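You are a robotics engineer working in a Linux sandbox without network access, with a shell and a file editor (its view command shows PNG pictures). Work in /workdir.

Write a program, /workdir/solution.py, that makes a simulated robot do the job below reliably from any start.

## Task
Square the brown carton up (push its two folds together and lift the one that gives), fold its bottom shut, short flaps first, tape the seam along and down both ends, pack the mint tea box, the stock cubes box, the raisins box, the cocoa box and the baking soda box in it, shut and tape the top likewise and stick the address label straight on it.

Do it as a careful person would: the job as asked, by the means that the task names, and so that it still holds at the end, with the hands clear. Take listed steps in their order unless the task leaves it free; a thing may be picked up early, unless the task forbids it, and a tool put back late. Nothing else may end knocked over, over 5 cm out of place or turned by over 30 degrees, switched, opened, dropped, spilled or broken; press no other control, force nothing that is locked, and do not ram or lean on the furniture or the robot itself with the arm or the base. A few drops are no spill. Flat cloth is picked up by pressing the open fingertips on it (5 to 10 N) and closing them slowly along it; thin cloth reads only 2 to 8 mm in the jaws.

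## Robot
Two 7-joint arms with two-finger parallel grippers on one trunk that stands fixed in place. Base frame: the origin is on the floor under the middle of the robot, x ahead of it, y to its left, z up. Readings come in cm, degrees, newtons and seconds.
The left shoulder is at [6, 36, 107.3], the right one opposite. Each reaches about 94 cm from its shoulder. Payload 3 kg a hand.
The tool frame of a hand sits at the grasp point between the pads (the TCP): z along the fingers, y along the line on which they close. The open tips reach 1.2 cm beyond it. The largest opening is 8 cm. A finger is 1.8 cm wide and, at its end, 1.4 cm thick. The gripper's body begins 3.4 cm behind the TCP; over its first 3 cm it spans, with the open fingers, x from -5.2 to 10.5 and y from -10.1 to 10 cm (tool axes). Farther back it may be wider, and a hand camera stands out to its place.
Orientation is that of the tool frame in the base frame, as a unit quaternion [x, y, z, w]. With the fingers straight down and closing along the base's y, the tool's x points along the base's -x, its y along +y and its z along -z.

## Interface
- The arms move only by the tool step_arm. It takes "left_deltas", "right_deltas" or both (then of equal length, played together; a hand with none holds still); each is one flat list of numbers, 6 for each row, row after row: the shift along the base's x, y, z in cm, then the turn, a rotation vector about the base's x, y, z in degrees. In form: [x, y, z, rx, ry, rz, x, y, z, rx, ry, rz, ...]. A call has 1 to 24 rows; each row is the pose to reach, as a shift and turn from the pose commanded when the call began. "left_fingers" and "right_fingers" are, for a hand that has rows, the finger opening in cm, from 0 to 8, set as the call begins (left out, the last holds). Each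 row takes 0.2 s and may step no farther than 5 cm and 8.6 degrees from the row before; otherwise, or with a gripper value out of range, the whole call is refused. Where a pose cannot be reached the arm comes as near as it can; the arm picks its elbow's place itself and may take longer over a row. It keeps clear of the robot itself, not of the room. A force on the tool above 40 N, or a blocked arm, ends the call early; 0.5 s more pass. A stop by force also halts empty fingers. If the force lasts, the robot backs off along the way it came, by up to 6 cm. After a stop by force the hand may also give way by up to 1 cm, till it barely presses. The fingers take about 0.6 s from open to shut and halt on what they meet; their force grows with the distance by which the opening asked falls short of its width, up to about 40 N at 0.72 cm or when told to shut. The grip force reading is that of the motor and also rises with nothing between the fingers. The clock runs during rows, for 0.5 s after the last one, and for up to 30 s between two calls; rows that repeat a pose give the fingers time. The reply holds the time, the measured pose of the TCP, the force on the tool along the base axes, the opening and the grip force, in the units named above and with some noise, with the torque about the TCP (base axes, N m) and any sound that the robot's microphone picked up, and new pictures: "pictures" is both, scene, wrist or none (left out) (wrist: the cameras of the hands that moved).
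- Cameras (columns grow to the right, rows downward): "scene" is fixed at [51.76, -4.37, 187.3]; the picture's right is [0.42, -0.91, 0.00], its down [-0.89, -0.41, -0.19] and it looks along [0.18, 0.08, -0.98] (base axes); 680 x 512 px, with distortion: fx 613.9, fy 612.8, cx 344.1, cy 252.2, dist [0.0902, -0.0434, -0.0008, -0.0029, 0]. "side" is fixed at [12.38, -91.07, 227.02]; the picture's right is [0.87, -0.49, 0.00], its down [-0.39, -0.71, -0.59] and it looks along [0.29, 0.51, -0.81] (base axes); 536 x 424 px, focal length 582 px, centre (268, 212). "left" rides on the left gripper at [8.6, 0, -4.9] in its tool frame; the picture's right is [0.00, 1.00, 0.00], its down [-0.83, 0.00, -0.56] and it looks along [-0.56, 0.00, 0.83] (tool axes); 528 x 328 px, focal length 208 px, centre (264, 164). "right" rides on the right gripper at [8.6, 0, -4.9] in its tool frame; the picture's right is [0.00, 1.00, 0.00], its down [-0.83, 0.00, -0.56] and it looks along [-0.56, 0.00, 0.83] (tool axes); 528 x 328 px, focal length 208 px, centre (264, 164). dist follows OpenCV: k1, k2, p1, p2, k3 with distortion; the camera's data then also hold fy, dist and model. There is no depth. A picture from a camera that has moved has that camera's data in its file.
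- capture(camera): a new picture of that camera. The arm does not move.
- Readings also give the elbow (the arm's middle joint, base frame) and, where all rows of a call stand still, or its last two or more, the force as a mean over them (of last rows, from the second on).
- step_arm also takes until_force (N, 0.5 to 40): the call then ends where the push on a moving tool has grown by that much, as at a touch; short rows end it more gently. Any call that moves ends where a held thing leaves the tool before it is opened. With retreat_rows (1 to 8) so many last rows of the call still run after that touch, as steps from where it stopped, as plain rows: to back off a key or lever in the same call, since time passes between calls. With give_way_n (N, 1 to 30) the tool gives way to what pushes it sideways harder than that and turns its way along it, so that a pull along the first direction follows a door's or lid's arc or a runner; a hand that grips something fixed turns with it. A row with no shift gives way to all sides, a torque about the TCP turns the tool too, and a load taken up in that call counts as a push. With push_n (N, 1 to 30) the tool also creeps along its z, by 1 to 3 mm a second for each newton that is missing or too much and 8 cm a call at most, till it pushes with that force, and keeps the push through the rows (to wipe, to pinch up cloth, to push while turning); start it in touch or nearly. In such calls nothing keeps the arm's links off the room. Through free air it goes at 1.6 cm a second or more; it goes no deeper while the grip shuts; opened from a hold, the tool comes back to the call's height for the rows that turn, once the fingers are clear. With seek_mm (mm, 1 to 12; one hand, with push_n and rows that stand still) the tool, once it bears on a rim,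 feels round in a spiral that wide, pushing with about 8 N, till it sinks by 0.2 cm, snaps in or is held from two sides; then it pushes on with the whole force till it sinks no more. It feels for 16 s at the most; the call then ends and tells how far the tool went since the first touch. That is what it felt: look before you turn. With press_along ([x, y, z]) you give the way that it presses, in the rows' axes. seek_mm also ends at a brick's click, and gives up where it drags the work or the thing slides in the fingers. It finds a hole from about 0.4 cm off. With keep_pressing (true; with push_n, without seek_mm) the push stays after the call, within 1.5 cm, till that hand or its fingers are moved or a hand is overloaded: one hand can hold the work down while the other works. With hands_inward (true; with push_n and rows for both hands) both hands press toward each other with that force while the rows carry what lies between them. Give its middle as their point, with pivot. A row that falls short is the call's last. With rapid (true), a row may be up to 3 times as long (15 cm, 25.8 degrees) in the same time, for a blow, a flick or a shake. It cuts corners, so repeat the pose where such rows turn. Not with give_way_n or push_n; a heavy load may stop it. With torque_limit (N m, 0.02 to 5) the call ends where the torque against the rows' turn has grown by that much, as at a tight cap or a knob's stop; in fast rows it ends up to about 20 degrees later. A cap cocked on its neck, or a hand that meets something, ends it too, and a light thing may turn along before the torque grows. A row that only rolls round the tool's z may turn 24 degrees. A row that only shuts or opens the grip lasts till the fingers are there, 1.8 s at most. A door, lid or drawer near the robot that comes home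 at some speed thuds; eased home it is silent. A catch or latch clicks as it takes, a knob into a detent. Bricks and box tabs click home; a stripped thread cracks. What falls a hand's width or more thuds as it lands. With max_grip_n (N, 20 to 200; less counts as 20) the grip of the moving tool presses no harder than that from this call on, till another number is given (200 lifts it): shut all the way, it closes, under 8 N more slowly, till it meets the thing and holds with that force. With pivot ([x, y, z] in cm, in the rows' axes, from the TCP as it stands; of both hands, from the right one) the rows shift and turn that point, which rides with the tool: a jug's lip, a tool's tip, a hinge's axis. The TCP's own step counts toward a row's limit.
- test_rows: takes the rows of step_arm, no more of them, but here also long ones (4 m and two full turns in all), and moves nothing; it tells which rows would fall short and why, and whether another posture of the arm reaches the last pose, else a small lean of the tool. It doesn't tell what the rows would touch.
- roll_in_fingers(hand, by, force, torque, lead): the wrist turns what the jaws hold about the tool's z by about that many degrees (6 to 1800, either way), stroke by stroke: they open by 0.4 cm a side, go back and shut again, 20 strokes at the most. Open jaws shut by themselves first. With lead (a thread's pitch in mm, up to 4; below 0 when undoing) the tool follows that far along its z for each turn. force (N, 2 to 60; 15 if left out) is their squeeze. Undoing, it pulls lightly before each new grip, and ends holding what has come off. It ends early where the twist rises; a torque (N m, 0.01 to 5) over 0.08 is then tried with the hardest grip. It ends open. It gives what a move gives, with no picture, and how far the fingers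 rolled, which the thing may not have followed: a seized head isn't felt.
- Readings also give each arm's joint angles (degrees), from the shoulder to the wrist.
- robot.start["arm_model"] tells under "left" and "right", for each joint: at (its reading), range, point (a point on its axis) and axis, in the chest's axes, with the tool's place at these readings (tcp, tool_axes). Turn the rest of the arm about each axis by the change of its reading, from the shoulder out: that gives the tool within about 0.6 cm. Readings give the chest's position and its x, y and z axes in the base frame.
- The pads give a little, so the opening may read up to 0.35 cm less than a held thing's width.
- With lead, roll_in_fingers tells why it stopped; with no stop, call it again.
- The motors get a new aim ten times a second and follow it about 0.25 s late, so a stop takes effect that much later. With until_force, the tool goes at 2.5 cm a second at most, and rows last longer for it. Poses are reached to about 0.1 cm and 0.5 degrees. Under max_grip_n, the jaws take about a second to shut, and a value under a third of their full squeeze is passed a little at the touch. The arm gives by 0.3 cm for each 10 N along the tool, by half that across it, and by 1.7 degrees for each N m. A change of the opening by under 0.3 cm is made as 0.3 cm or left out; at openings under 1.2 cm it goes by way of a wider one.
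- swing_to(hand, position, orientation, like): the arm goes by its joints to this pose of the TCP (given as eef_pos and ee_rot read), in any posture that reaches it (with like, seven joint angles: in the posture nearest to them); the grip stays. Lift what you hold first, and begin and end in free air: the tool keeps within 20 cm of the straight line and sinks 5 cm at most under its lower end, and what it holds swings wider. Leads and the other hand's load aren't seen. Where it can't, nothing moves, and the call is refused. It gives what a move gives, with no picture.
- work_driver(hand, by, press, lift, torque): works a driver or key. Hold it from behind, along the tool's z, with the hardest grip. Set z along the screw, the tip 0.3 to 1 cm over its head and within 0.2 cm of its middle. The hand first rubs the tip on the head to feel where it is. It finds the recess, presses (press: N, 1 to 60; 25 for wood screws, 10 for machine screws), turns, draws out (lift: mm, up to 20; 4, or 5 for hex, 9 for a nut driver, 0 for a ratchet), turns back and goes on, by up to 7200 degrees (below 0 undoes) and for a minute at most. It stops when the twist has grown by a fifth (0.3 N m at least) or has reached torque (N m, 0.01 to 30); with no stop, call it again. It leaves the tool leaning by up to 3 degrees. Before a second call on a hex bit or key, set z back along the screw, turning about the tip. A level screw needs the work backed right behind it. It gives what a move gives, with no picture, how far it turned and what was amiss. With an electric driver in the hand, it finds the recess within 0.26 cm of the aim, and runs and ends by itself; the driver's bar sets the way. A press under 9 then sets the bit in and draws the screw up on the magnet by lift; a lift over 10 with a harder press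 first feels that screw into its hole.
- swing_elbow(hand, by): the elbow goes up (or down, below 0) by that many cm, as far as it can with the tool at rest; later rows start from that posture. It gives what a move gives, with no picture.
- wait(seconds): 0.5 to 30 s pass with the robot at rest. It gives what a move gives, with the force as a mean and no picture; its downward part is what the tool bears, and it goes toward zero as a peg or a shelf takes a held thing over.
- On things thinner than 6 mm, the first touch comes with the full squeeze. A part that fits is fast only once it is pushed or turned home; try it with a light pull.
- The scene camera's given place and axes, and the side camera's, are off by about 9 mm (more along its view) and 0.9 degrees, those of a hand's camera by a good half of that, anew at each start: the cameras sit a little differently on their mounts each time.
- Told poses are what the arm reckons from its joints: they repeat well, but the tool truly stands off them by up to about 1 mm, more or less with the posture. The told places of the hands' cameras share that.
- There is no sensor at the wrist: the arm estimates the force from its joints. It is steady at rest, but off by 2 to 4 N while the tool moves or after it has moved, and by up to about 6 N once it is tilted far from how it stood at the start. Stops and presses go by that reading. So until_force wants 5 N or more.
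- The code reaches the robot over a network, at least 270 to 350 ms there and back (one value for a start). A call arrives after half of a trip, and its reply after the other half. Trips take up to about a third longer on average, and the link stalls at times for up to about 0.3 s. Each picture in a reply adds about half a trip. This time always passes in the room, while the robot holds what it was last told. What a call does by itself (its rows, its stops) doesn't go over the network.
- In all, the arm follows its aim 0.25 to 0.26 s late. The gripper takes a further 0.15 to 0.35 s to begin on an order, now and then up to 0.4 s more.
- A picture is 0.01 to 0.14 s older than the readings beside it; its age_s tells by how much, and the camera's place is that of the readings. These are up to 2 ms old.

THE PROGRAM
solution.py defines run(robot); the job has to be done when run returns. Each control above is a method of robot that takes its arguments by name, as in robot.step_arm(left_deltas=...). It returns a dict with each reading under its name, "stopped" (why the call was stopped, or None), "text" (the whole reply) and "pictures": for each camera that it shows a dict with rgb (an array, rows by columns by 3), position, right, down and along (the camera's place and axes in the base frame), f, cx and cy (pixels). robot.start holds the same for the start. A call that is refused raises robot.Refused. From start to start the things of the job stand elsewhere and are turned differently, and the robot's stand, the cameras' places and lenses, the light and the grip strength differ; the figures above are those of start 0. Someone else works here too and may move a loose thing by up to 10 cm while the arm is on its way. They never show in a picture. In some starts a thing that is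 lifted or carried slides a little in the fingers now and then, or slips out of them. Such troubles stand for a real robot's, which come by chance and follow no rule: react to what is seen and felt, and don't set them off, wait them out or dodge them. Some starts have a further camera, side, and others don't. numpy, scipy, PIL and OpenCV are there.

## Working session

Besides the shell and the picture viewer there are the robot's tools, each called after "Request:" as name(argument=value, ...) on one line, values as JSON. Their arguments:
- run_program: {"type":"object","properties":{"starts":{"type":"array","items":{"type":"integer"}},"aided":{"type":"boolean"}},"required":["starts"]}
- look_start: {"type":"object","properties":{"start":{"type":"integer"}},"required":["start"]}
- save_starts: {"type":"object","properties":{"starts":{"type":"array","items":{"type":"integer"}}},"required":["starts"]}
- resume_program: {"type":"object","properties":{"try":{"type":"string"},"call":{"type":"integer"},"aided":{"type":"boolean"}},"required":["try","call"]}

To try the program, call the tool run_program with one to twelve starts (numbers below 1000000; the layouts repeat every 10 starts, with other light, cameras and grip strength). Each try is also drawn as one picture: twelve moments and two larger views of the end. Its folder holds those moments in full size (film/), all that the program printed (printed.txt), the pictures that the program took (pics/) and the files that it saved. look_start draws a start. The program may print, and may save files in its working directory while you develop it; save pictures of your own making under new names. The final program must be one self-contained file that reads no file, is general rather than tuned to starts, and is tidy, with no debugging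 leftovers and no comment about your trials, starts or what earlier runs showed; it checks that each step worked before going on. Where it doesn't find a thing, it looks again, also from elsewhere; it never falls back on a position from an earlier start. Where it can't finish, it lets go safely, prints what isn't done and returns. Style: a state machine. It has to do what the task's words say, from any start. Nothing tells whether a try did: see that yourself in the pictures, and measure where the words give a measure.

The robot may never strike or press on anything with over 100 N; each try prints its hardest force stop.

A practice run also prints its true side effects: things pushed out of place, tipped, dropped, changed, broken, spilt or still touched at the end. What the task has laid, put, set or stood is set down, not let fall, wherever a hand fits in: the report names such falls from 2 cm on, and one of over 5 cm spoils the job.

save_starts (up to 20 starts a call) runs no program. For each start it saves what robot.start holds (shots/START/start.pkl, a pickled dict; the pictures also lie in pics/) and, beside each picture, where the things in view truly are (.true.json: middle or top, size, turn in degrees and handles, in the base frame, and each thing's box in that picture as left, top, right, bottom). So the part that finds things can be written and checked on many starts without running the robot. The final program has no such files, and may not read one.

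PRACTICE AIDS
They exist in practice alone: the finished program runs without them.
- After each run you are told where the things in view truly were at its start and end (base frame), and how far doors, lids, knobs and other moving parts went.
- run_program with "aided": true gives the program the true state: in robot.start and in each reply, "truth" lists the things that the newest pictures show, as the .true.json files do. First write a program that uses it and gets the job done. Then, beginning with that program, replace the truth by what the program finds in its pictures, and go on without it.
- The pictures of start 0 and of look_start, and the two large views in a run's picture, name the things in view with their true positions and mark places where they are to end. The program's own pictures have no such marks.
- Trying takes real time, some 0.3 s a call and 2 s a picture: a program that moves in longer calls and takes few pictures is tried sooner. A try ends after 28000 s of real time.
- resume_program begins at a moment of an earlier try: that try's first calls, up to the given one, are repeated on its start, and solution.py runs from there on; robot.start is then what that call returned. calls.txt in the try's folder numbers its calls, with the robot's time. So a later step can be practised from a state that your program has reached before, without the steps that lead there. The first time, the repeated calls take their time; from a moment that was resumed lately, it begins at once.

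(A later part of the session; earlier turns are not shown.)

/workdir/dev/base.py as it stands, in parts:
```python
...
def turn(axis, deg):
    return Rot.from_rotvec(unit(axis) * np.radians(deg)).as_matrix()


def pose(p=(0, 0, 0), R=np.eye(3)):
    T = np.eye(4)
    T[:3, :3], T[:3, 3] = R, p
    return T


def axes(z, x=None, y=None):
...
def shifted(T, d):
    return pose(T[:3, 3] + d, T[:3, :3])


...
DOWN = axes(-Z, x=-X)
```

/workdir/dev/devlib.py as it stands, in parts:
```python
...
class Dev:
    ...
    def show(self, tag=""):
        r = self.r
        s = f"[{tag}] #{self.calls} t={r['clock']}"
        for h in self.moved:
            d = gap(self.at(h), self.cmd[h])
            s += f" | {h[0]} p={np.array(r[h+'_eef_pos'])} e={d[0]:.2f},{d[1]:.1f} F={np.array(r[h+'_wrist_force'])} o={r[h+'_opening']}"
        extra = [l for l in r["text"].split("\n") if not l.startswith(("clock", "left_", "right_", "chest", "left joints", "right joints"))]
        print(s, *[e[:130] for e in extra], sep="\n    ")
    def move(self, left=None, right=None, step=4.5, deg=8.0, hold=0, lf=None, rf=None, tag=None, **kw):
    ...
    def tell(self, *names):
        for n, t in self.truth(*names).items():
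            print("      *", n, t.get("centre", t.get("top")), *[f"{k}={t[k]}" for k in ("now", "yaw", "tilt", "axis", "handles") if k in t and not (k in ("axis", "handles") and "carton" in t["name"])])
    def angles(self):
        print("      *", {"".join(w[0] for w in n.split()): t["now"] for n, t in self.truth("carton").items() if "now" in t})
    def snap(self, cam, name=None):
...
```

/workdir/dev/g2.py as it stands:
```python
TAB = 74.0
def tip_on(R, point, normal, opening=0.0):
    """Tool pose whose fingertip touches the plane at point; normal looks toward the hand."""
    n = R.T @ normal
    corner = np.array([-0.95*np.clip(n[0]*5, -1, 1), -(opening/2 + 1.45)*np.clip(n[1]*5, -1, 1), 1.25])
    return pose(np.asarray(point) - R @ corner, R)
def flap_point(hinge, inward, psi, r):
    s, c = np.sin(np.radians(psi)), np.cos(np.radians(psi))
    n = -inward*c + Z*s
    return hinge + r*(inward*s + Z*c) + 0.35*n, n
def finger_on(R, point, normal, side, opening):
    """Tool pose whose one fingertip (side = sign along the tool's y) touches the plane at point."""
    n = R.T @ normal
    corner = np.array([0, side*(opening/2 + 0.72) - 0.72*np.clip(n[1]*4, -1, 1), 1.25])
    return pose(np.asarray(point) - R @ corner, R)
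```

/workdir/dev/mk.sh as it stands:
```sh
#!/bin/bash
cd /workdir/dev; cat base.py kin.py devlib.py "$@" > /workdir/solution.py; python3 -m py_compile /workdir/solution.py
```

Request:
resume_program(try="runs/021_start1", call=41, aided=true)

```text
start 1: the program ran to its end; ended at 139 s after 16 calls; force stops 2, the hardest at 54 N; side effects: lp carton back bottom is still touched; lp carton front bottom is still touched; picture: runs/022_start1/film.png
truly, at the start (base frame, cm): brown carton middle [71.0, 15.5, 74.2], turned -90.0 degrees; mint tea box middle [83.2, 30.3, 76.0], turned 168.0 degrees; brown carton inside top [66.5, 15.5, 81.8], turned -90.0 degrees; stock cubes box middle [59.7, 45.1, 75.3], turned 111.0 degrees; raisins box middle [69.4, 36.4, 75.6], turned 167.0 degrees; cocoa box middle [82.6, 39.1, 76.0], turned 175.0 degrees; baking soda box middle [89.3, 21.3, 75.5], turned -49.0 degrees; address label middle [74.1, -33.5, 81.5], turned -95.0 degrees; brown carton back bottom flap middle [62.1, 0.5, 75.1], turned to 0.0 degrees (shut 90.0, open 0.0); green tape gun middle [70.5, -17.2, 76.9], turned -7.0 degrees; brown carton left bottom flap middle [62.5, 19.0, 74.8], turned to 0.0 degrees (shut 90.0, open 0.0); brown carton back wall middle [71.0, 0.5, 75.1], turned to 178.0 degrees (shut 90.0, open 0.0); brown carton front bottom flap middle [62.1, 15.5, 74.2], turned to 0.0 degrees (shut 90.0, open 0.0); brown carton left wall middle [71.0, 19.0, 74.8], turned to 2.0 degrees (shut 90.0, open 0.0); label feeder middle [76.7, -33.7, 77.7], turned -95.0 degrees; brown carton back top flap middle [79.9, 0.5, 75.1], turned to 0.0 degrees (shut 90.0, open 0.0)
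truly, at the end (base frame, cm): brown carton middle [65.6, 12.3, 86.6], turned 180.0 degrees; mint tea box middle [83.2, 30.3, 76.0], turned 168.0 degrees; brown carton inside top [65.5, 4.6, 91.1], turned 180.0 degrees; stock cubes box middle [59.7, 45.1, 75.3], turned 111.0 degrees; raisins box middle [69.4, 36.4, 75.6], turned 167.0 degrees; cocoa box middle [82.6, 39.1, 76.0], turned 175.0 degrees; baking soda box middle [89.3, 21.3, 75.5], turned -49.0 degrees; address label middle [74.1, -33.5, 81.5], turned -95.0 degrees; brown carton front bottom flap middle [65.6, 11.0, 95.3], turned to 21.0 degrees (shut 90.0, open 0.0); brown carton back bottom flap middle [65.5, -1.7, 95.3], turned to 20.9 degrees (shut 90.0, open 0.0); brown carton back wall middle [65.5, -3.1, 86.6], turned to 90.1 degrees (shut 90.0, open 0.0); brown carton right bottom flap middle [58.1, 4.7, 91.8], turned to 82.2 degrees (shut 90.0, open 0.0); brown carton left bottom flap middle [72.9, 4.6, 91.8], turned to 82.1 degrees (shut 90.0, open 0.0); brown carton right wall middle [54.4, 4.7, 86.6], turned to 89.9 degrees (shut 90.0, open 0.0); brown carton left wall middle [76.7, 4.6, 86.6], turned to 89.9 degrees (shut 90.0, open 0.0); brown carton front top flap middle [65.6, 12.3, 77.8], turned to 0.9 degrees (shut 90.0, open 0.0)
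truly, parts that move: brown carton back bottom flap turns from 90 (shut) to 0 (open) degrees: 0 at the start, -2.1 to 23.7 on the way, 20.9 at the end; brown carton left bottom flap turns from 90 (shut) to 0 (open) degrees: 0 at the start, 0 to 135 on the way, 82.1 at the end; brown carton back wall turns from 90 (shut) to 0 (open) degrees: 178 at the start, 90.1 to 178 on the way, 90.1 at the end; brown carton front bottom flap turns from 90 (shut) to 0 (open) degrees: 0 at the start, 0 to 23.7 on the way, 21 at the end; brown carton left wall turns from 90 (shut) to 0 (open) degrees: 2 at the start, 2 to 89.9 on the way, 89.9 at the end; brown carton back top flap turns from 90 (shut) to 0 (open) degrees: 0 at the start, -0.2 to 0.2 on the way, -0 at the end; brown carton right bottom flap turns from 90 (shut) to 0 (open) degrees: -0 at the start, -0 to 136.5 on the way, 82.2 at the end; brown carton right wall turns from 90 (shut) to 0 (open) degrees: 87.1 at the start, 87.1 to 89.9 on the way, 89.9 at the end
[beside] #8 t=129.0 | l p=[64.52 17.98 96.62] e=0.07,0.3 F=[ 2.2 -0.4  0.2] o=6.01 | r p=[64.57 -8.65 96.66] e=0.08,0.3 F=[-0.9  1.8  0.5] o=6.03
      * back wall [64.2, -3.0, 86.6] now=92.5
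      * right wall [53.4, 4.8, 86.6] now=87.5
      * left wall [75.8, 4.6, 86.6] now=87.5
[15] #10 t=132.0 | l p=[64.46 13.14 96.65] e=0.29,0.5 F=[-0.1  9.  -0.6] o=6.03 | r p=[64.59 -3.79 96.63] e=0.34,0.5 F=[ 0.7 -5.5  2.6] o=6.03
      * {'bbf': 11.1, 'fbf': 10.1, 'bw': 91.3, 'rbf': 82.2, 'lbf': 81.5, 'rw': 88.7, 'lw': 88.7, 'btf': 0.1, 'ftf': 0.7}
[25] #11 t=133.7 | l p=[64.55 12.51 96.5 ] e=0.43,0.3 F=[-1.5 11.1  2.5] o=6.05 | r p=[64.74 -3.16 96.51] e=0.53,0.6 F=[-0.2 -7.7  5.9] o=6.01
      * {'bbf': 19.5, 'fbf': 17.9, 'bw': 90.4, 'rbf': 82.5, 'lbf': 81.9, 'rw': 89.6, 'lw': 89.6, 'ftf': 0.7, 'btf': 0.1}
[35] #12 t=135.3 | l p=[64.57 12.1  96.33] e=0.77,0.4 F=[-3.  17.8  6.5] o=6.07 | r p=[64.85 -2.82 96.39] e=0.97,0.7 F=[ -2.  -14.9   8.7] o=6.01
      * {'bbf': 23.7, 'fbf': 23.7, 'bw': 90.1, 'rbf': 82.9, 'lbf': 82.7, 'rw': 89.9, 'lw': 89.9, 'ftf': 0.9, 'btf': -0.1}
[60] #13 t=136.8 | l p=[65.03 12.25 96.41] e=3.56,0.6 F=[0.5 9.1 2.9] o=6.01 | r p=[65.33 -2.96 96.48] e=3.74,0.7 F=[-2.1 -6.5  4.9] o=6.05
    stops so far: 1, the hardest at 54 N
    stopped in row 4 (left hand): the force on the tool passed its limit at 54 N (the readings are from after the stop); the commanded
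      * {'fbf': 22.0, 'bbf': 21.9, 'bw': 90.1, 'rbf': 82.5, 'lbf': 82.3, 'rw': 89.9, 'lw': 89.9, 'ftf': 0.9, 'btf': -0.2}
[90] #14 t=138.2 | l p=[65.29 12.38 96.4 ] e=5.58,0.8 F=[1.1 7.5 3.5] o=6.01 | r p=[65.62 -3.02 96.51] e=5.72,0.7 F=[-1.8 -4.4  4.8] o=6.03
    stops so far: 2, the hardest at 54 N
    stopped in row 3 (left hand): the force on the tool passed its limit at 52 N (the readings are from after the stop); the commanded
      * {'fbf': 20.6, 'bbf': 20.7, 'bw': 90.1, 'rbf': 82.3, 'lbf': 81.9, 'rw': 89.9, 'lw': 89.9, 'ftf': 0.9, 'btf': -0.1}
```

```bash
cd /workdir/dev && cat > e12.py <<'E'
def run(robot):
    d = Dev(robot)
    C = np.array([62.05, 5.3, 86.6]); lam = 15
    def both(psi, back=0):
        out = []
        r = np.interp(psi, [0, 45, 90, 135], [5.5, 5.0, 3.8, 3.9])
        for s in (1, -1):
            p, n = flap_point(C + s*Y*11 + Z*4.7, -s*Y, psi, r)
            out.append(finger_on(turn(X, -s*lam) @ DOWN, p + back*n, n, -s, 8))
        return out
    L, R = both(0, back=3)
    d.move(left=[shifted(L, Z*8), L], right=[shifted(R, Z*12), R], lf=8, rf=8, tag="beside"); d.snap("side")
    def go(psis, tag, **kw):
        S = [both(p, **kw) for p in psis]
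        d.move(left=[s[0] for s in S], right=[s[1] for s in S], step=1.5, hold=2, tag=tag); d.angles()
    go(range(0, 141, 10), "140"); go([150, 155], "155"); go([161], "161")
    d.r = robot.wait(seconds=8); d.show("held")
    go([150, 140, 130, 120, 110, 100, 90, 80], "80")
    RG = axes(-Z, x=-Y)
    C0 = pose([62.0, 5.3, 86.6])
    G = C0 @ pose([7.67, 0, 10.5], RG)
    d.move(left=[shifted(d.cmd["left"], Z*10+Y*3), pose([55, 35, 108], axes(-Z, x=Y))], right=[shifted(d.cmd["right"], Z*12), shifted(G, Z*7)], rf=3)
    d.move(right=G, step=2); d.move(rf=0, hold=4)
    GinC = np.linalg.inv(C0) @ G
    C = np.array([64.5, 4.7, 86.6])
    d.move(right=[shifted(G, Z), pose(C + Z, turn(Z, -45)) @ GinC, pose(C + Z, turn(Z, -90)) @ GinC], deg=6)
    d.move(right=pose(C, turn(Z, -90)) @ GinC, step=0.5); d.move(rf=3, hold=3)
    d.move(right=shifted(d.cmd["right"], Z*7))
    lam = 35
    def both(psi, r=4.5, back=0):
        out = []
        for s in (1, -1):
            p, n = flap_point(C + s*Y*7.5 + Z*5.05, -s*Y, psi, r)
            out.append(tip_on(turn(X, -s*lam) @ axes(-Z, x=s*Y), p + back*n, n, 6))
        return out
    L, R = both(0, back=4)
    d.move(left=[shifted(L, Z*8), L], right=[shifted(R, Z*8), R], lf=6, rf=6, tag="beside"); d.snap("scene"); d.tell("wall")
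    go([0, 10, 20, 30, 40], "40"); go([50, 60], "60"); go([70, 80, 90, 95], "95")
    d.snap("left"); d.snap("right")
E
./mk.sh g2.py e12.py
```

```text
(no output)
```

Request:
resume_program(try="runs/019_start1", call=28, aided=true)

```text
start 1: the program ran to its end; ended at 132 s after 21 calls; force stops 0; side effects: lp carton back bottom is still touched; lp carton front bottom is still touched; picture: runs/023_start1/film.png
truly, at the start (base frame, cm): brown carton middle [71.0, 15.5, 74.2], turned -90.0 degrees; mint tea box middle [83.2, 30.3, 76.0], turned 168.0 degrees; brown carton inside top [66.5, 15.5, 81.8], turned -90.0 degrees; stock cubes box middle [59.7, 45.1, 75.3], turned 111.0 degrees; raisins box middle [69.4, 36.4, 75.6], turned 167.0 degrees; cocoa box middle [82.6, 39.1, 76.0], turned 175.0 degrees; baking soda box middle [89.3, 21.3, 75.5], turned -49.0 degrees; address label middle [74.1, -33.5, 81.5], turned -95.0 degrees; brown carton back bottom flap middle [62.1, 0.5, 75.1], turned to 0.0 degrees (shut 90.0, open 0.0); green tape gun middle [70.5, -17.2, 76.9], turned -7.0 degrees; brown carton left bottom flap middle [62.5, 19.0, 74.8], turned to 0.0 degrees (shut 90.0, open 0.0); brown carton back wall middle [71.0, 0.5, 75.1], turned to 178.0 degrees (shut 90.0, open 0.0); brown carton front bottom flap middle [62.1, 15.5, 74.2], turned to 0.0 degrees (shut 90.0, open 0.0); brown carton left wall middle [71.0, 19.0, 74.8], turned to 2.0 degrees (shut 90.0, open 0.0); label feeder middle [76.7, -33.7, 77.7], turned -95.0 degrees; brown carton back top flap middle [79.9, 0.5, 75.1], turned to 0.0 degrees (shut 90.0, open 0.0)
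truly, at the end (base frame, cm): brown carton middle [65.0, 12.3, 86.6], turned 180.0 degrees; mint tea box middle [83.2, 30.3, 76.0], turned 168.0 degrees; brown carton inside top [65.0, 4.7, 91.1], turned 180.0 degrees; stock cubes box middle [59.7, 45.1, 75.3], turned 111.0 degrees; raisins box middle [69.4, 36.4, 75.6], turned 167.0 degrees; cocoa box middle [82.6, 39.1, 76.0], turned 175.0 degrees; baking soda box middle [89.3, 21.3, 75.5], turned -49.0 degrees; address label middle [74.1, -33.5, 81.5], turned -95.0 degrees; brown carton front bottom flap middle [65.0, 8.5, 91.7], turned to 90.0 degrees (shut 90.0, open 0.0); brown carton back bottom flap middle [64.3, 0.8, 91.8], turned to 89.3 degrees (shut 90.0, open 0.0); brown carton right bottom flap middle [57.3, 4.5, 91.2], turned to 92.1 degrees (shut 90.0, open 0.0); brown carton back wall middle [64.3, -3.0, 86.6], turned to 92.6 degrees (shut 90.0, open 0.0); brown carton left bottom flap middle [72.0, 4.8, 91.2], turned to 91.9 degrees (shut 90.0, open 0.0); brown carton right wall middle [53.5, 4.7, 86.6], turned to 87.4 degrees (shut 90.0, open 0.0); brown carton left wall middle [75.8, 4.6, 86.6], turned to 87.4 degrees (shut 90.0, open 0.0); brown carton front top flap middle [65.0, 12.3, 77.8], turned to 1.1 degrees (shut 90.0, open 0.0)
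truly, parts that move: brown carton back bottom flap turns from 90 (shut) to 0 (open) degrees: 0 at the start, -2.1 to 89.3 on the way, 89.3 at the end; brown carton left bottom flap turns from 90 (shut) to 0 (open) degrees: 0 at the start, 0 to 152.1 on the way, 91.9 at the end; brown carton back wall turns from 90 (shut) to 0 (open) degrees: 178 at the start, 92.2 to 178 on the way, 92.6 at the end; brown carton front bottom flap turns from 90 (shut) to 0 (open) degrees: 0 at the start, 0 to 90 on the way, 90 at the end; brown carton left wall turns from 90 (shut) to 0 (open) degrees: 2 at the start, 2 to 87.8 on the way, 87.4 at the end; brown carton back top flap turns from 90 (shut) to 0 (open) degrees: 0 at the start, 0 to 0.2 on the way, 0.2 at the end; brown carton right bottom flap turns from 90 (shut) to 0 (open) degrees: -0 at the start, -0 to 152.5 on the way, 92.1 at the end; brown carton right wall turns from 90 (shut) to 0 (open) degrees: 87.1 at the start, 87.1 to 87.8 on the way, 87.4 at the end
[beside] #1 t=82.8 | l p=[62.02 25.27 96.58] e=0.06,0.4 F=[ 0.5 -0.1  0.9] o=8.0 | r p=[ 62.09 -14.57  96.59] e=0.07,0.4 F=[-1.4  1.3  1.3] o=8.0
[140] #3 t=87.8 | l p=[62.   17.54 88.94] e=0.29,0.5 F=[ 0.7 -0.4  2.9] o=8.0 | r p=[62.   -6.92 88.91] e=0.28,0.5 F=[0.6 1.7 5. ] o=8.0
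      * {'rw': 87.7, 'lw': 87.7, 'rbf': 131.0, 'lbf': 130.6, 'rtf': -0.0, 'ltf': 0.0, 'bw': 92.3, 'fbf': 0.2}
[155] #4 t=89.5 | l p=[62.04 18.3  88.2 ] e=0.25,0.4 F=[ 3.3 -1.3  2.5] o=8.0 | r p=[61.99 -7.7  88.15] e=0.24,0.4 F=[-0.7  5.3  4.3] o=8.0
      * {'rw': 87.5, 'lw': 87.5, 'rbf': 146.4, 'lbf': 145.6, 'rtf': -0.0, 'ltf': 0.0, 'bw': 92.5, 'fbf': 0.2}
[161] #5 t=90.9 | l p=[62.04 18.67 87.96] e=0.23,0.4 F=[ 3.2 -2.4  2.3] o=8.0 | r p=[61.97 -8.02 87.96] e=0.29,0.4 F=[-2.2  5.7  3.7] o=8.0
      * {'rw': 87.6, 'lw': 87.6, 'rbf': 152.1, 'lbf': 151.8, 'rtf': -0.0, 'ltf': 0.0, 'bw': 92.4, 'fbf': 0.2}
[held] #5 t=99.8 | l p=[62.04 18.69 87.95] e=0.20,0.4 F=[ 3.  -2.   1.9] o=8.0 | r p=[61.98 -8.04 87.95] e=0.26,0.4 F=[-2.1  5.1  3.6] o=8.0
[80] #6 t=102.6 | l p=[62.   16.98 92.38] e=0.06,0.3 F=[0.9 0.1 0.8] o=8.0 | r p=[62.01 -6.38 92.42] e=0.05,0.4 F=[ 0.7  0.2 -0.4] o=8.0
      * {'lbf': 92.1, 'rbf': 92.3, 'lw': 87.8, 'rw': 87.8, 'fbf': 0.2, 'bbf': 0.3, 'ltf': 0.0, 'rtf': -0.0}
[beside] #14 t=123.4 | l p=[64.5  18.01 96.62] e=0.04,0.2 F=[0.5 1.2 0. ] o=6.01 | r p=[64.51 -8.61 96.63] e=0.04,0.5 F=[-1.9 -0.2  1.2] o=6.03
      * back wall [64.2, -3.0, 86.6] now=92.6
      * left wall [75.7, 4.6, 86.6] now=87.4
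[40] #16 t=126.8 | l p=[64.55 11.42 95.92] e=0.37,0.1 F=[1.8 8.3 4. ] o=6.03 | r p=[64.6  -2.04 95.93] e=0.40,0.5 F=[-0.2 -7.   2.5] o=6.01
      * {'fbf': 35.3, 'bbf': 34.4, 'bw': 92.6, 'lbf': 92.0, 'rbf': 92.2, 'rw': 87.4, 'lw': 87.4, 'ftf': 0.7}
[60] #17 t=128.5 | l p=[64.53  9.21 95.56] e=0.37,0.4 F=[-0.1  9.   3.2] o=6.01 | r p=[64.63  0.21 95.6 ] e=0.38,0.5 F=[-1.2 -8.5  4.8] o=6.03
      * {'fbf': 55.9, 'bbf': 55.7, 'bw': 92.6, 'rbf': 92.1, 'lbf': 91.9, 'rw': 87.4, 'lw': 87.4, 'ftf': 1.1}
[95] #18 t=130.5 | l p=[64.61  7.76 93.4 ] e=0.28,0.2 F=[2.5 5.2 5.5] o=6.01 | r p=[64.58  1.65 93.43] e=0.29,0.5 F=[-0.9 -2.7  9.1] o=6.03
      * {'fbf': 90.0, 'bbf': 89.3, 'rbf': 92.1, 'bw': 92.6, 'lbf': 91.9, 'rw': 87.4, 'lw': 87.4, 'ftf': 1.1}
```

```bash
cd /workdir; ls; ls dev runs; cat dev/base.py dev/devlib.py dev/g1.py dev/g2.py dev/mk.sh
```

```text
__pycache__
dev
pics
runs
shots
solution.py
start0
v
dev:
base.py
devlib.py
e1.py
e10.py
e11.py
e12.py
e2.py
e3.py
e4.py
e5.py
e6.py
e7.py
e8.py
e9.py
g1.py
g2.py
kin.py
mk.sh
mont.py
off.py
t.py

runs:
002_start3
003_start0
004_start1
005_start1
006_start1
007_start1
008_start1
009_start1
010_start1
011_start1
012_start1
013_start1
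014_start1
015_start1
016_start1
017_start1
018_start1
019_start1
020_start1
021_start1
022_start1
023_start1
import numpy as np
import cv2
from scipy.spatial.transform import Rotation as Rot

HANDS = ("left", "right")
X, Y, Z = np.eye(3)


def unit(v):
    v = np.asarray(v, float)
    return v / np.linalg.norm(v)


def turn(axis, deg):
    return Rot.from_rotvec(unit(axis) * np.radians(deg)).as_matrix()


def pose(p=(0, 0, 0), R=np.eye(3)):
    T = np.eye(4)
    T[:3, :3], T[:3, 3] = R, p
    return T


def axes(z, x=None, y=None):
    z = unit(z)
    if x is not None:
        x = unit(np.asarray(x, float) - np.dot(x, z) * z)
        return np.column_stack([x, np.cross(z, x), z])
    y = unit(np.asarray(y, float) - np.dot(y, z) * z)
    return np.column_stack([np.cross(y, z), y, z])


def apply(T, p):
    return np.asarray(p, float) @ T[:3, :3].T + T[:3, 3]


def shifted(T, d):
    return pose(T[:3, 3] + d, T[:3, :3])


def rotvec(R):
    return np.degrees(Rot.from_matrix(R).as_rotvec())


def blend(A, B, s):
    w = Rot.from_matrix(B[:3, :3] @ A[:3, :3].T).as_rotvec()
    return pose(A[:3, 3] + s * (B[:3, 3] - A[:3, 3]), Rot.from_rotvec(s * w).as_matrix() @ A[:3, :3])


def gap(A, B):
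    return np.linalg.norm(B[:3, 3] - A[:3, 3]), np.linalg.norm(rotvec(B[:3, :3] @ A[:3, :3].T))


DOWN = axes(-Z, x=-X)
import pickle, os
np.set_printoptions(precision=2, suppress=True, linewidth=200)

class Dev:
    def __init__(self, robot):
        self.robot = robot
        self.r = robot.start
        self.cmd = {h: self.at(h) for h in HANDS}
        self.n = 0
        self.moved = HANDS
        self.calls = 0
    def at(self, h):
        return pose(self.r[h + "_eef_pos"], Rot.from_quat(self.r[h + "_ee_rot"]).as_matrix())
    def force(self, h):
        return np.array(self.r[h + "_wrist_force"])
    def show(self, tag=""):
        r = self.r
        s = f"[{tag}] #{self.calls} t={r['clock']}"
        for h in self.moved:
            d = gap(self.at(h), self.cmd[h])
            s += f" | {h[0]} p={np.array(r[h+'_eef_pos'])} e={d[0]:.2f},{d[1]:.1f} F={np.array(r[h+'_wrist_force'])} o={r[h+'_opening']}"
        extra = [l for l in r["text"].split("\n") if not l.startswith(("clock", "left_", "right_", "chest", "left joints", "right joints"))]
        print(s, *[e[:130] for e in extra], sep="\n    ")
    def move(self, left=None, right=None, step=4.5, deg=8.0, hold=0, lf=None, rf=None, tag=None, **kw):
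        keys = {h: ([k] if isinstance(k, np.ndarray) else list(k)) for h, k in (("left", left), ("right", right)) if k is not None}
        for h, f in (("left", lf), ("right", rf)):
            if f is not None and h not in keys:
                keys[h] = [self.cmd[h]]
        m = max(len(k) for k in keys.values())
        for h in keys:
            keys[h] = [self.cmd[h]] + keys[h] + [keys[h][-1]] * (m - len(keys[h]))
        rows = {h: [] for h in keys}
        for i in range(m):
            n = 1
            for h in keys:
                d, a = gap(keys[h][i], keys[h][i + 1])
                n = max(n, int(np.ceil(d / step - 1e-6)), int(np.ceil(a / deg - 1e-6)))
            for h in keys:
                rows[h] += [blend(keys[h][i], keys[h][i + 1], (j + 1) / n) for j in range(n)]
        for h in keys:
            rows[h] += [rows[h][-1]] * hold
        total = len(next(iter(rows.values())))
        pics = kw.pop("pictures", None)
        for a in range(0, total, 24):
            args = dict(kw)
            for h in keys:
                C = self.cmd[h]
                args[h + "_deltas"] = [float(v) for T in rows[h][a:a + 24] for v in (*(T[:3, 3] - C[:3, 3]), *rotvec(T[:3, :3] @ C[:3, :3].T))]
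            if lf is not None: args["left_fingers"] = float(lf)
            if rf is not None: args["right_fingers"] = float(rf)
            if pics and a + 24 >= total: args["pictures"] = pics
            self.r = self.robot.step_arm(**args); self.calls += 1; self.moved = list(keys)
            for h in keys:
                self.cmd[h] = rows[h][a:a + 24][-1]
            short = self.r["stopped"] or "out of reach" in self.r["text"]
            if short or "push_n" in kw or "give_way_n" in kw:
                if short: self.show(tag)
                for h in keys:
                    self.cmd[h] = self.at(h)
                if short: return self.r
        if tag is not None: self.show(tag)
        return self.r
    def swing(self, h, T, like=None, tag=None):
        kw = dict(hand=h, position=[float(v) for v in T[:3, 3]], orientation=[float(v) for v in Rot.from_matrix(T[:3, :3]).as_quat()])
        if like is not None: kw["like"] = [float(v) for v in like]
        self.r = self.robot.swing_to(**kw); self.calls += 1; self.moved = [h]
        self.cmd[h] = T if gap(T, self.at(h))[0] < 0.5 else self.at(h)
        if tag is not None: self.show(tag)
    def truth(self, *names):
        out = {}
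        for t in self.r.get("truth", []):
            if any(n in t["name"] for n in names):
                out[t["name"].replace("brown carton ", "")] = t
        return out
    def tell(self, *names):
        for n, t in self.truth(*names).items():
            print("      *", n, t.get("centre", t.get("top")), *[f"{k}={t[k]}" for k in ("now", "yaw", "tilt", "axis", "handles") if k in t and not (k in ("axis", "handles") and "carton" in t["name"])])
    def angles(self):
        print("      *", {"".join(w[0] for w in n.split()): t["now"] for n, t in self.truth("carton").items() if "now" in t})
    def snap(self, cam, name=None):
        r = self.robot.capture(camera=cam); self.calls += 1
        p = r["pictures"][cam]
        name = name or f"{self.n:02d}_{cam}"
        self.n += 1
        pickle.dump(dict(r, reading={k: v for k, v in self.r.items() if k != "pictures"}), open(f"snap_{name}.pkl", "wb"))
        if "truth" in r: self.r["truth"] = r["truth"]
        self.last = r
        return p

CAM_IN_TOOL = pose([8.6, 0, -4.9], np.column_stack([[0, 1, 0], [-0.826, 0, -0.5636], [-0.5636, 0, 0.826]]))
CAM_IN_TOOL[:3, :3] = Rot.from_matrix(CAM_IN_TOOL[:3, :3]).as_matrix()
def cam_pose(eye, target, right):
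    return pose(eye, axes(np.array(target, float) - eye, x=right)) @ np.linalg.inv(CAM_IN_TOOL)
ROLLER = np.array([23.5, -3.3, 0])
def gun_pose(P, tau, head=X):
    t = np.radians(tau)
    R = axes(np.cross(head, Z), x=np.sin(t)*head - np.cos(t)*Z)
    return pose(np.array(P, float) - R @ ROLLER, R)
TAB = 74.0
def tip_on(R, point, normal, opening=0.0):
    """Tool pose whose fingertip touches the plane at point; normal looks toward the hand."""
    n = R.T @ normal
    corner = np.array([-0.95*np.clip(n[0]*5, -1, 1), -(opening/2 + 1.45)*np.clip(n[1]*5, -1, 1), 1.25])
    return pose(np.asarray(point) - R @ corner, R)
def flap_point(hinge, inward, psi, r):
    s, c = np.sin(np.radians(psi)), np.cos(np.radians(psi))
    n = -inward*c + Z*s
    return hinge + r*(inward*s + Z*c) + 0.35*n, n
def finger_on(R, point, normal, side, opening):
    """Tool pose whose one fingertip (side = sign along the tool's y) touches the plane at point."""
    n = R.T @ normal
    corner = np.array([0, side*(opening/2 + 0.72) - 0.72*np.clip(n[1]*4, -1, 1), 1.25])
    return pose(np.asarray(point) - R @ corner, R)
#!/bin/bash
cd /workdir/dev; cat base.py kin.py devlib.py "$@" > /workdir/solution.py; python3 -m py_compile /workdir/solution.py
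```

```bash
cd /workdir; cat dev/e12.py; cat runs/023_start1/calls.txt | tail -30; ls runs/023_start1 runs/023_start1/pics runs/023_start1/film; cat dev/kin.py dev/off.py
```

```text
def run(robot):
    d = Dev(robot)
    C = np.array([62.05, 5.3, 86.6]); lam = 15
    def both(psi, back=0):
        out = []
        r = np.interp(psi, [0, 45, 90, 135], [5.5, 5.0, 3.8, 3.9])
        for s in (1, -1):
            p, n = flap_point(C + s*Y*11 + Z*4.7, -s*Y, psi, r)
            out.append(finger_on(turn(X, -s*lam) @ DOWN, p + back*n, n, -s, 8))
        return out
    L, R = both(0, back=3)
    d.move(left=[shifted(L, Z*8), L], right=[shifted(R, Z*12), R], lf=8, rf=8, tag="beside"); d.snap("side")
    def go(psis, tag, **kw):
        S = [both(p, **kw) for p in psis]
        d.move(left=[s[0] for s in S], right=[s[1] for s in S], step=1.5, hold=2, tag=tag); d.angles()
    go(range(0, 141, 10), "140"); go([150, 155], "155"); go([161], "161")
    d.r = robot.wait(seconds=8); d.show("held")
    go([150, 140, 130, 120, 110, 100, 90, 80], "80")
    RG = axes(-Z, x=-Y)
    C0 = pose([62.0, 5.3, 86.6])
    G = C0 @ pose([7.67, 0, 10.5], RG)
    d.move(left=[shifted(d.cmd["left"], Z*10+Y*3), pose([55, 35, 108], axes(-Z, x=Y))], right=[shifted(d.cmd["right"], Z*12), shifted(G, Z*7)], rf=3)
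    d.move(right=G, step=2); d.move(rf=0, hold=4)
    GinC = np.linalg.inv(C0) @ G
    C = np.array([64.5, 4.7, 86.6])
    d.move(right=[shifted(G, Z), pose(C + Z, turn(Z, -45)) @ GinC, pose(C + Z, turn(Z, -90)) @ GinC], deg=6)
    d.move(right=pose(C, turn(Z, -90)) @ GinC, step=0.5); d.move(rf=3, hold=3)
    d.move(right=shifted(d.cmd["right"], Z*7))
    lam = 35
    def both(psi, r=4.5, back=0):
        out = []
        for s in (1, -1):
            p, n = flap_point(C + s*Y*7.5 + Z*5.05, -s*Y, psi, r)
            out.append(tip_on(turn(X, -s*lam) @ axes(-Z, x=s*Y), p + back*n, n, 6))
        return out
    L, R = both(0, back=4)
    d.move(left=[shifted(L, Z*8), L], right=[shifted(R, Z*8), R], lf=6, rf=6, tag="beside"); d.snap("scene"); d.tell("wall")
    go([0, 10, 20, 30, 40], "40"); go([50, 60], "60"); go([70, 80, 90, 95], "95")
    d.snap("left"); d.snap("right")
20 63.3 s step_arm
21 63.6 s capture
22 65.8 s step_arm
23 68.0 s step_arm
24 69.5 s step_arm
25 73.5 s step_arm
26 75.5 s step_arm
27 77.8 s step_arm
28 79.0 s step_arm
29 82.8 s step_arm
30 83.2 s capture
31 87.8 s step_arm
32 89.5 s step_arm
33 90.9 s step_arm
34 99.8 s wait
35 102.6 s step_arm
36 106.5 s step_arm
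37 108.1 s step_arm
38 110.5 s step_arm
39 114.9 s step_arm
40 116.3 s step_arm
41 118.3 s step_arm
42 119.6 s step_arm
43 123.4 s step_arm
44 123.9 s capture
45 126.8 s step_arm
46 128.5 s step_arm
47 130.5 s step_arm
48 130.8 s capture
49 131.4 s capture
runs/023_start1:
calls.txt
film
film.png
pics
printed.txt
snap_00_side.pkl
snap_01_scene.pkl
snap_02_left.pkl
snap_03_right.pkl
solution.py

runs/023_start1/film:
00_78s.png
01_83s.png
02_88s.png
03_88s.png
04_100s.png
05_107s.png
06_115s.png
07_123s.png
08_124s.png
09_124s.png
10_131s.png
11_132s.png

runs/023_start1/pics:
047_side.json
047_side.png
066_scene.json
066_scene.png
071_left.json
071_left.png
072_right.json
072_right.png


class Kinematics:
    """One arm's forward and inverse kinematics, from the robot's own description."""

    def __init__(self, model, chest):
        self.zero = np.radians(model["at"])
        self.low, self.high = np.radians(model["range"]).T
        self.points = apply(chest, model["point"])
        self.dirs = np.array([unit(chest[:3, :3] @ a) for a in model["axis"]])
        self.tool = chest @ pose(model["tcp"], Rot.from_matrix(np.array(model["tool_axes"]).T).as_matrix())
        self.skew = np.array([np.cross(np.eye(3), a) for a in self.dirs])
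        self.skew2 = self.skew @ self.skew

    def chain(self, q):
        d = (q - self.zero)[:, None, None]
        steps = np.eye(3) + np.sin(d) * self.skew + (1 - np.cos(d)) * self.skew2
        R, p = np.eye(3), np.zeros(3)
        points, dirs = np.empty((7, 3)), np.empty((7, 3))
        for i in range(7):
            points[i], dirs[i] = R @ self.points[i] + p, R @ self.dirs[i]
            R = R @ steps[i]
            p = points[i] - R @ self.points[i]
        return pose(p, R) @ self.tool, points, dirs

    def solve(self, T, seed, margin=2.0, rounds=60):
        """Joint angles (degrees) near the seed that reach T, or None."""
        q = np.radians(seed)
        low, high = self.low + np.radians(margin), self.high - np.radians(margin)
        low[3] = np.radians(36)
        for _ in range(rounds):
            q = np.clip(q, low, high)
            now, points, dirs = self.chain(q)
            error = np.r_[(T[:3, 3] - now[:3, 3]) / 30, Rot.from_matrix(T[:3, :3] @ now[:3, :3].T).as_rotvec()]
            if np.linalg.norm(error) < 1e-3:
                return np.degrees(q)
            J = np.vstack([np.cross(dirs, now[:3, 3] - points).T / 30, dirs.T])
            for _ in range(2):
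                step = J.T @ np.linalg.solve(J @ J.T + 1e-3 * np.eye(6), error)
                stuck = ((q <= low) & (step < 0)) | ((q >= high) & (step > 0))
                if not stuck.any():
                    break
                J[:, stuck] = 0
            q = q + step * min(1, 0.4 / max(np.abs(step).max(), 1e-9))
        return None
import pickle,sys
exec(open('/workdir/dev/base.py').read()); exec(open('/workdir/dev/devlib.py').read()); exec(open('/workdir/dev/kin.py').read())
S0=pickle.load(open('/workdir/shots/0/start.pkl','rb'))
chest=pose(S0['chest position'],np.array(S0['chest axes']).T)
K={h:Kinematics(S0['arm_model'][h],chest) for h in HANDS}
Q0={h:np.array(S0[h+'_joint angles']) for h in HANDS}
def ik(h,T,seed=None,tries=1):
    rng=np.random.default_rng(0)
    for t in range(tries):
        s=(Q0[h] if seed is None else seed) if t==0 else np.degrees(rng.uniform(K[h].low,K[h].high))*0.7+np.array([0,0,0,25,0,20,0])
        q=K[h].solve(T,s)
        if q is not None: return q
```

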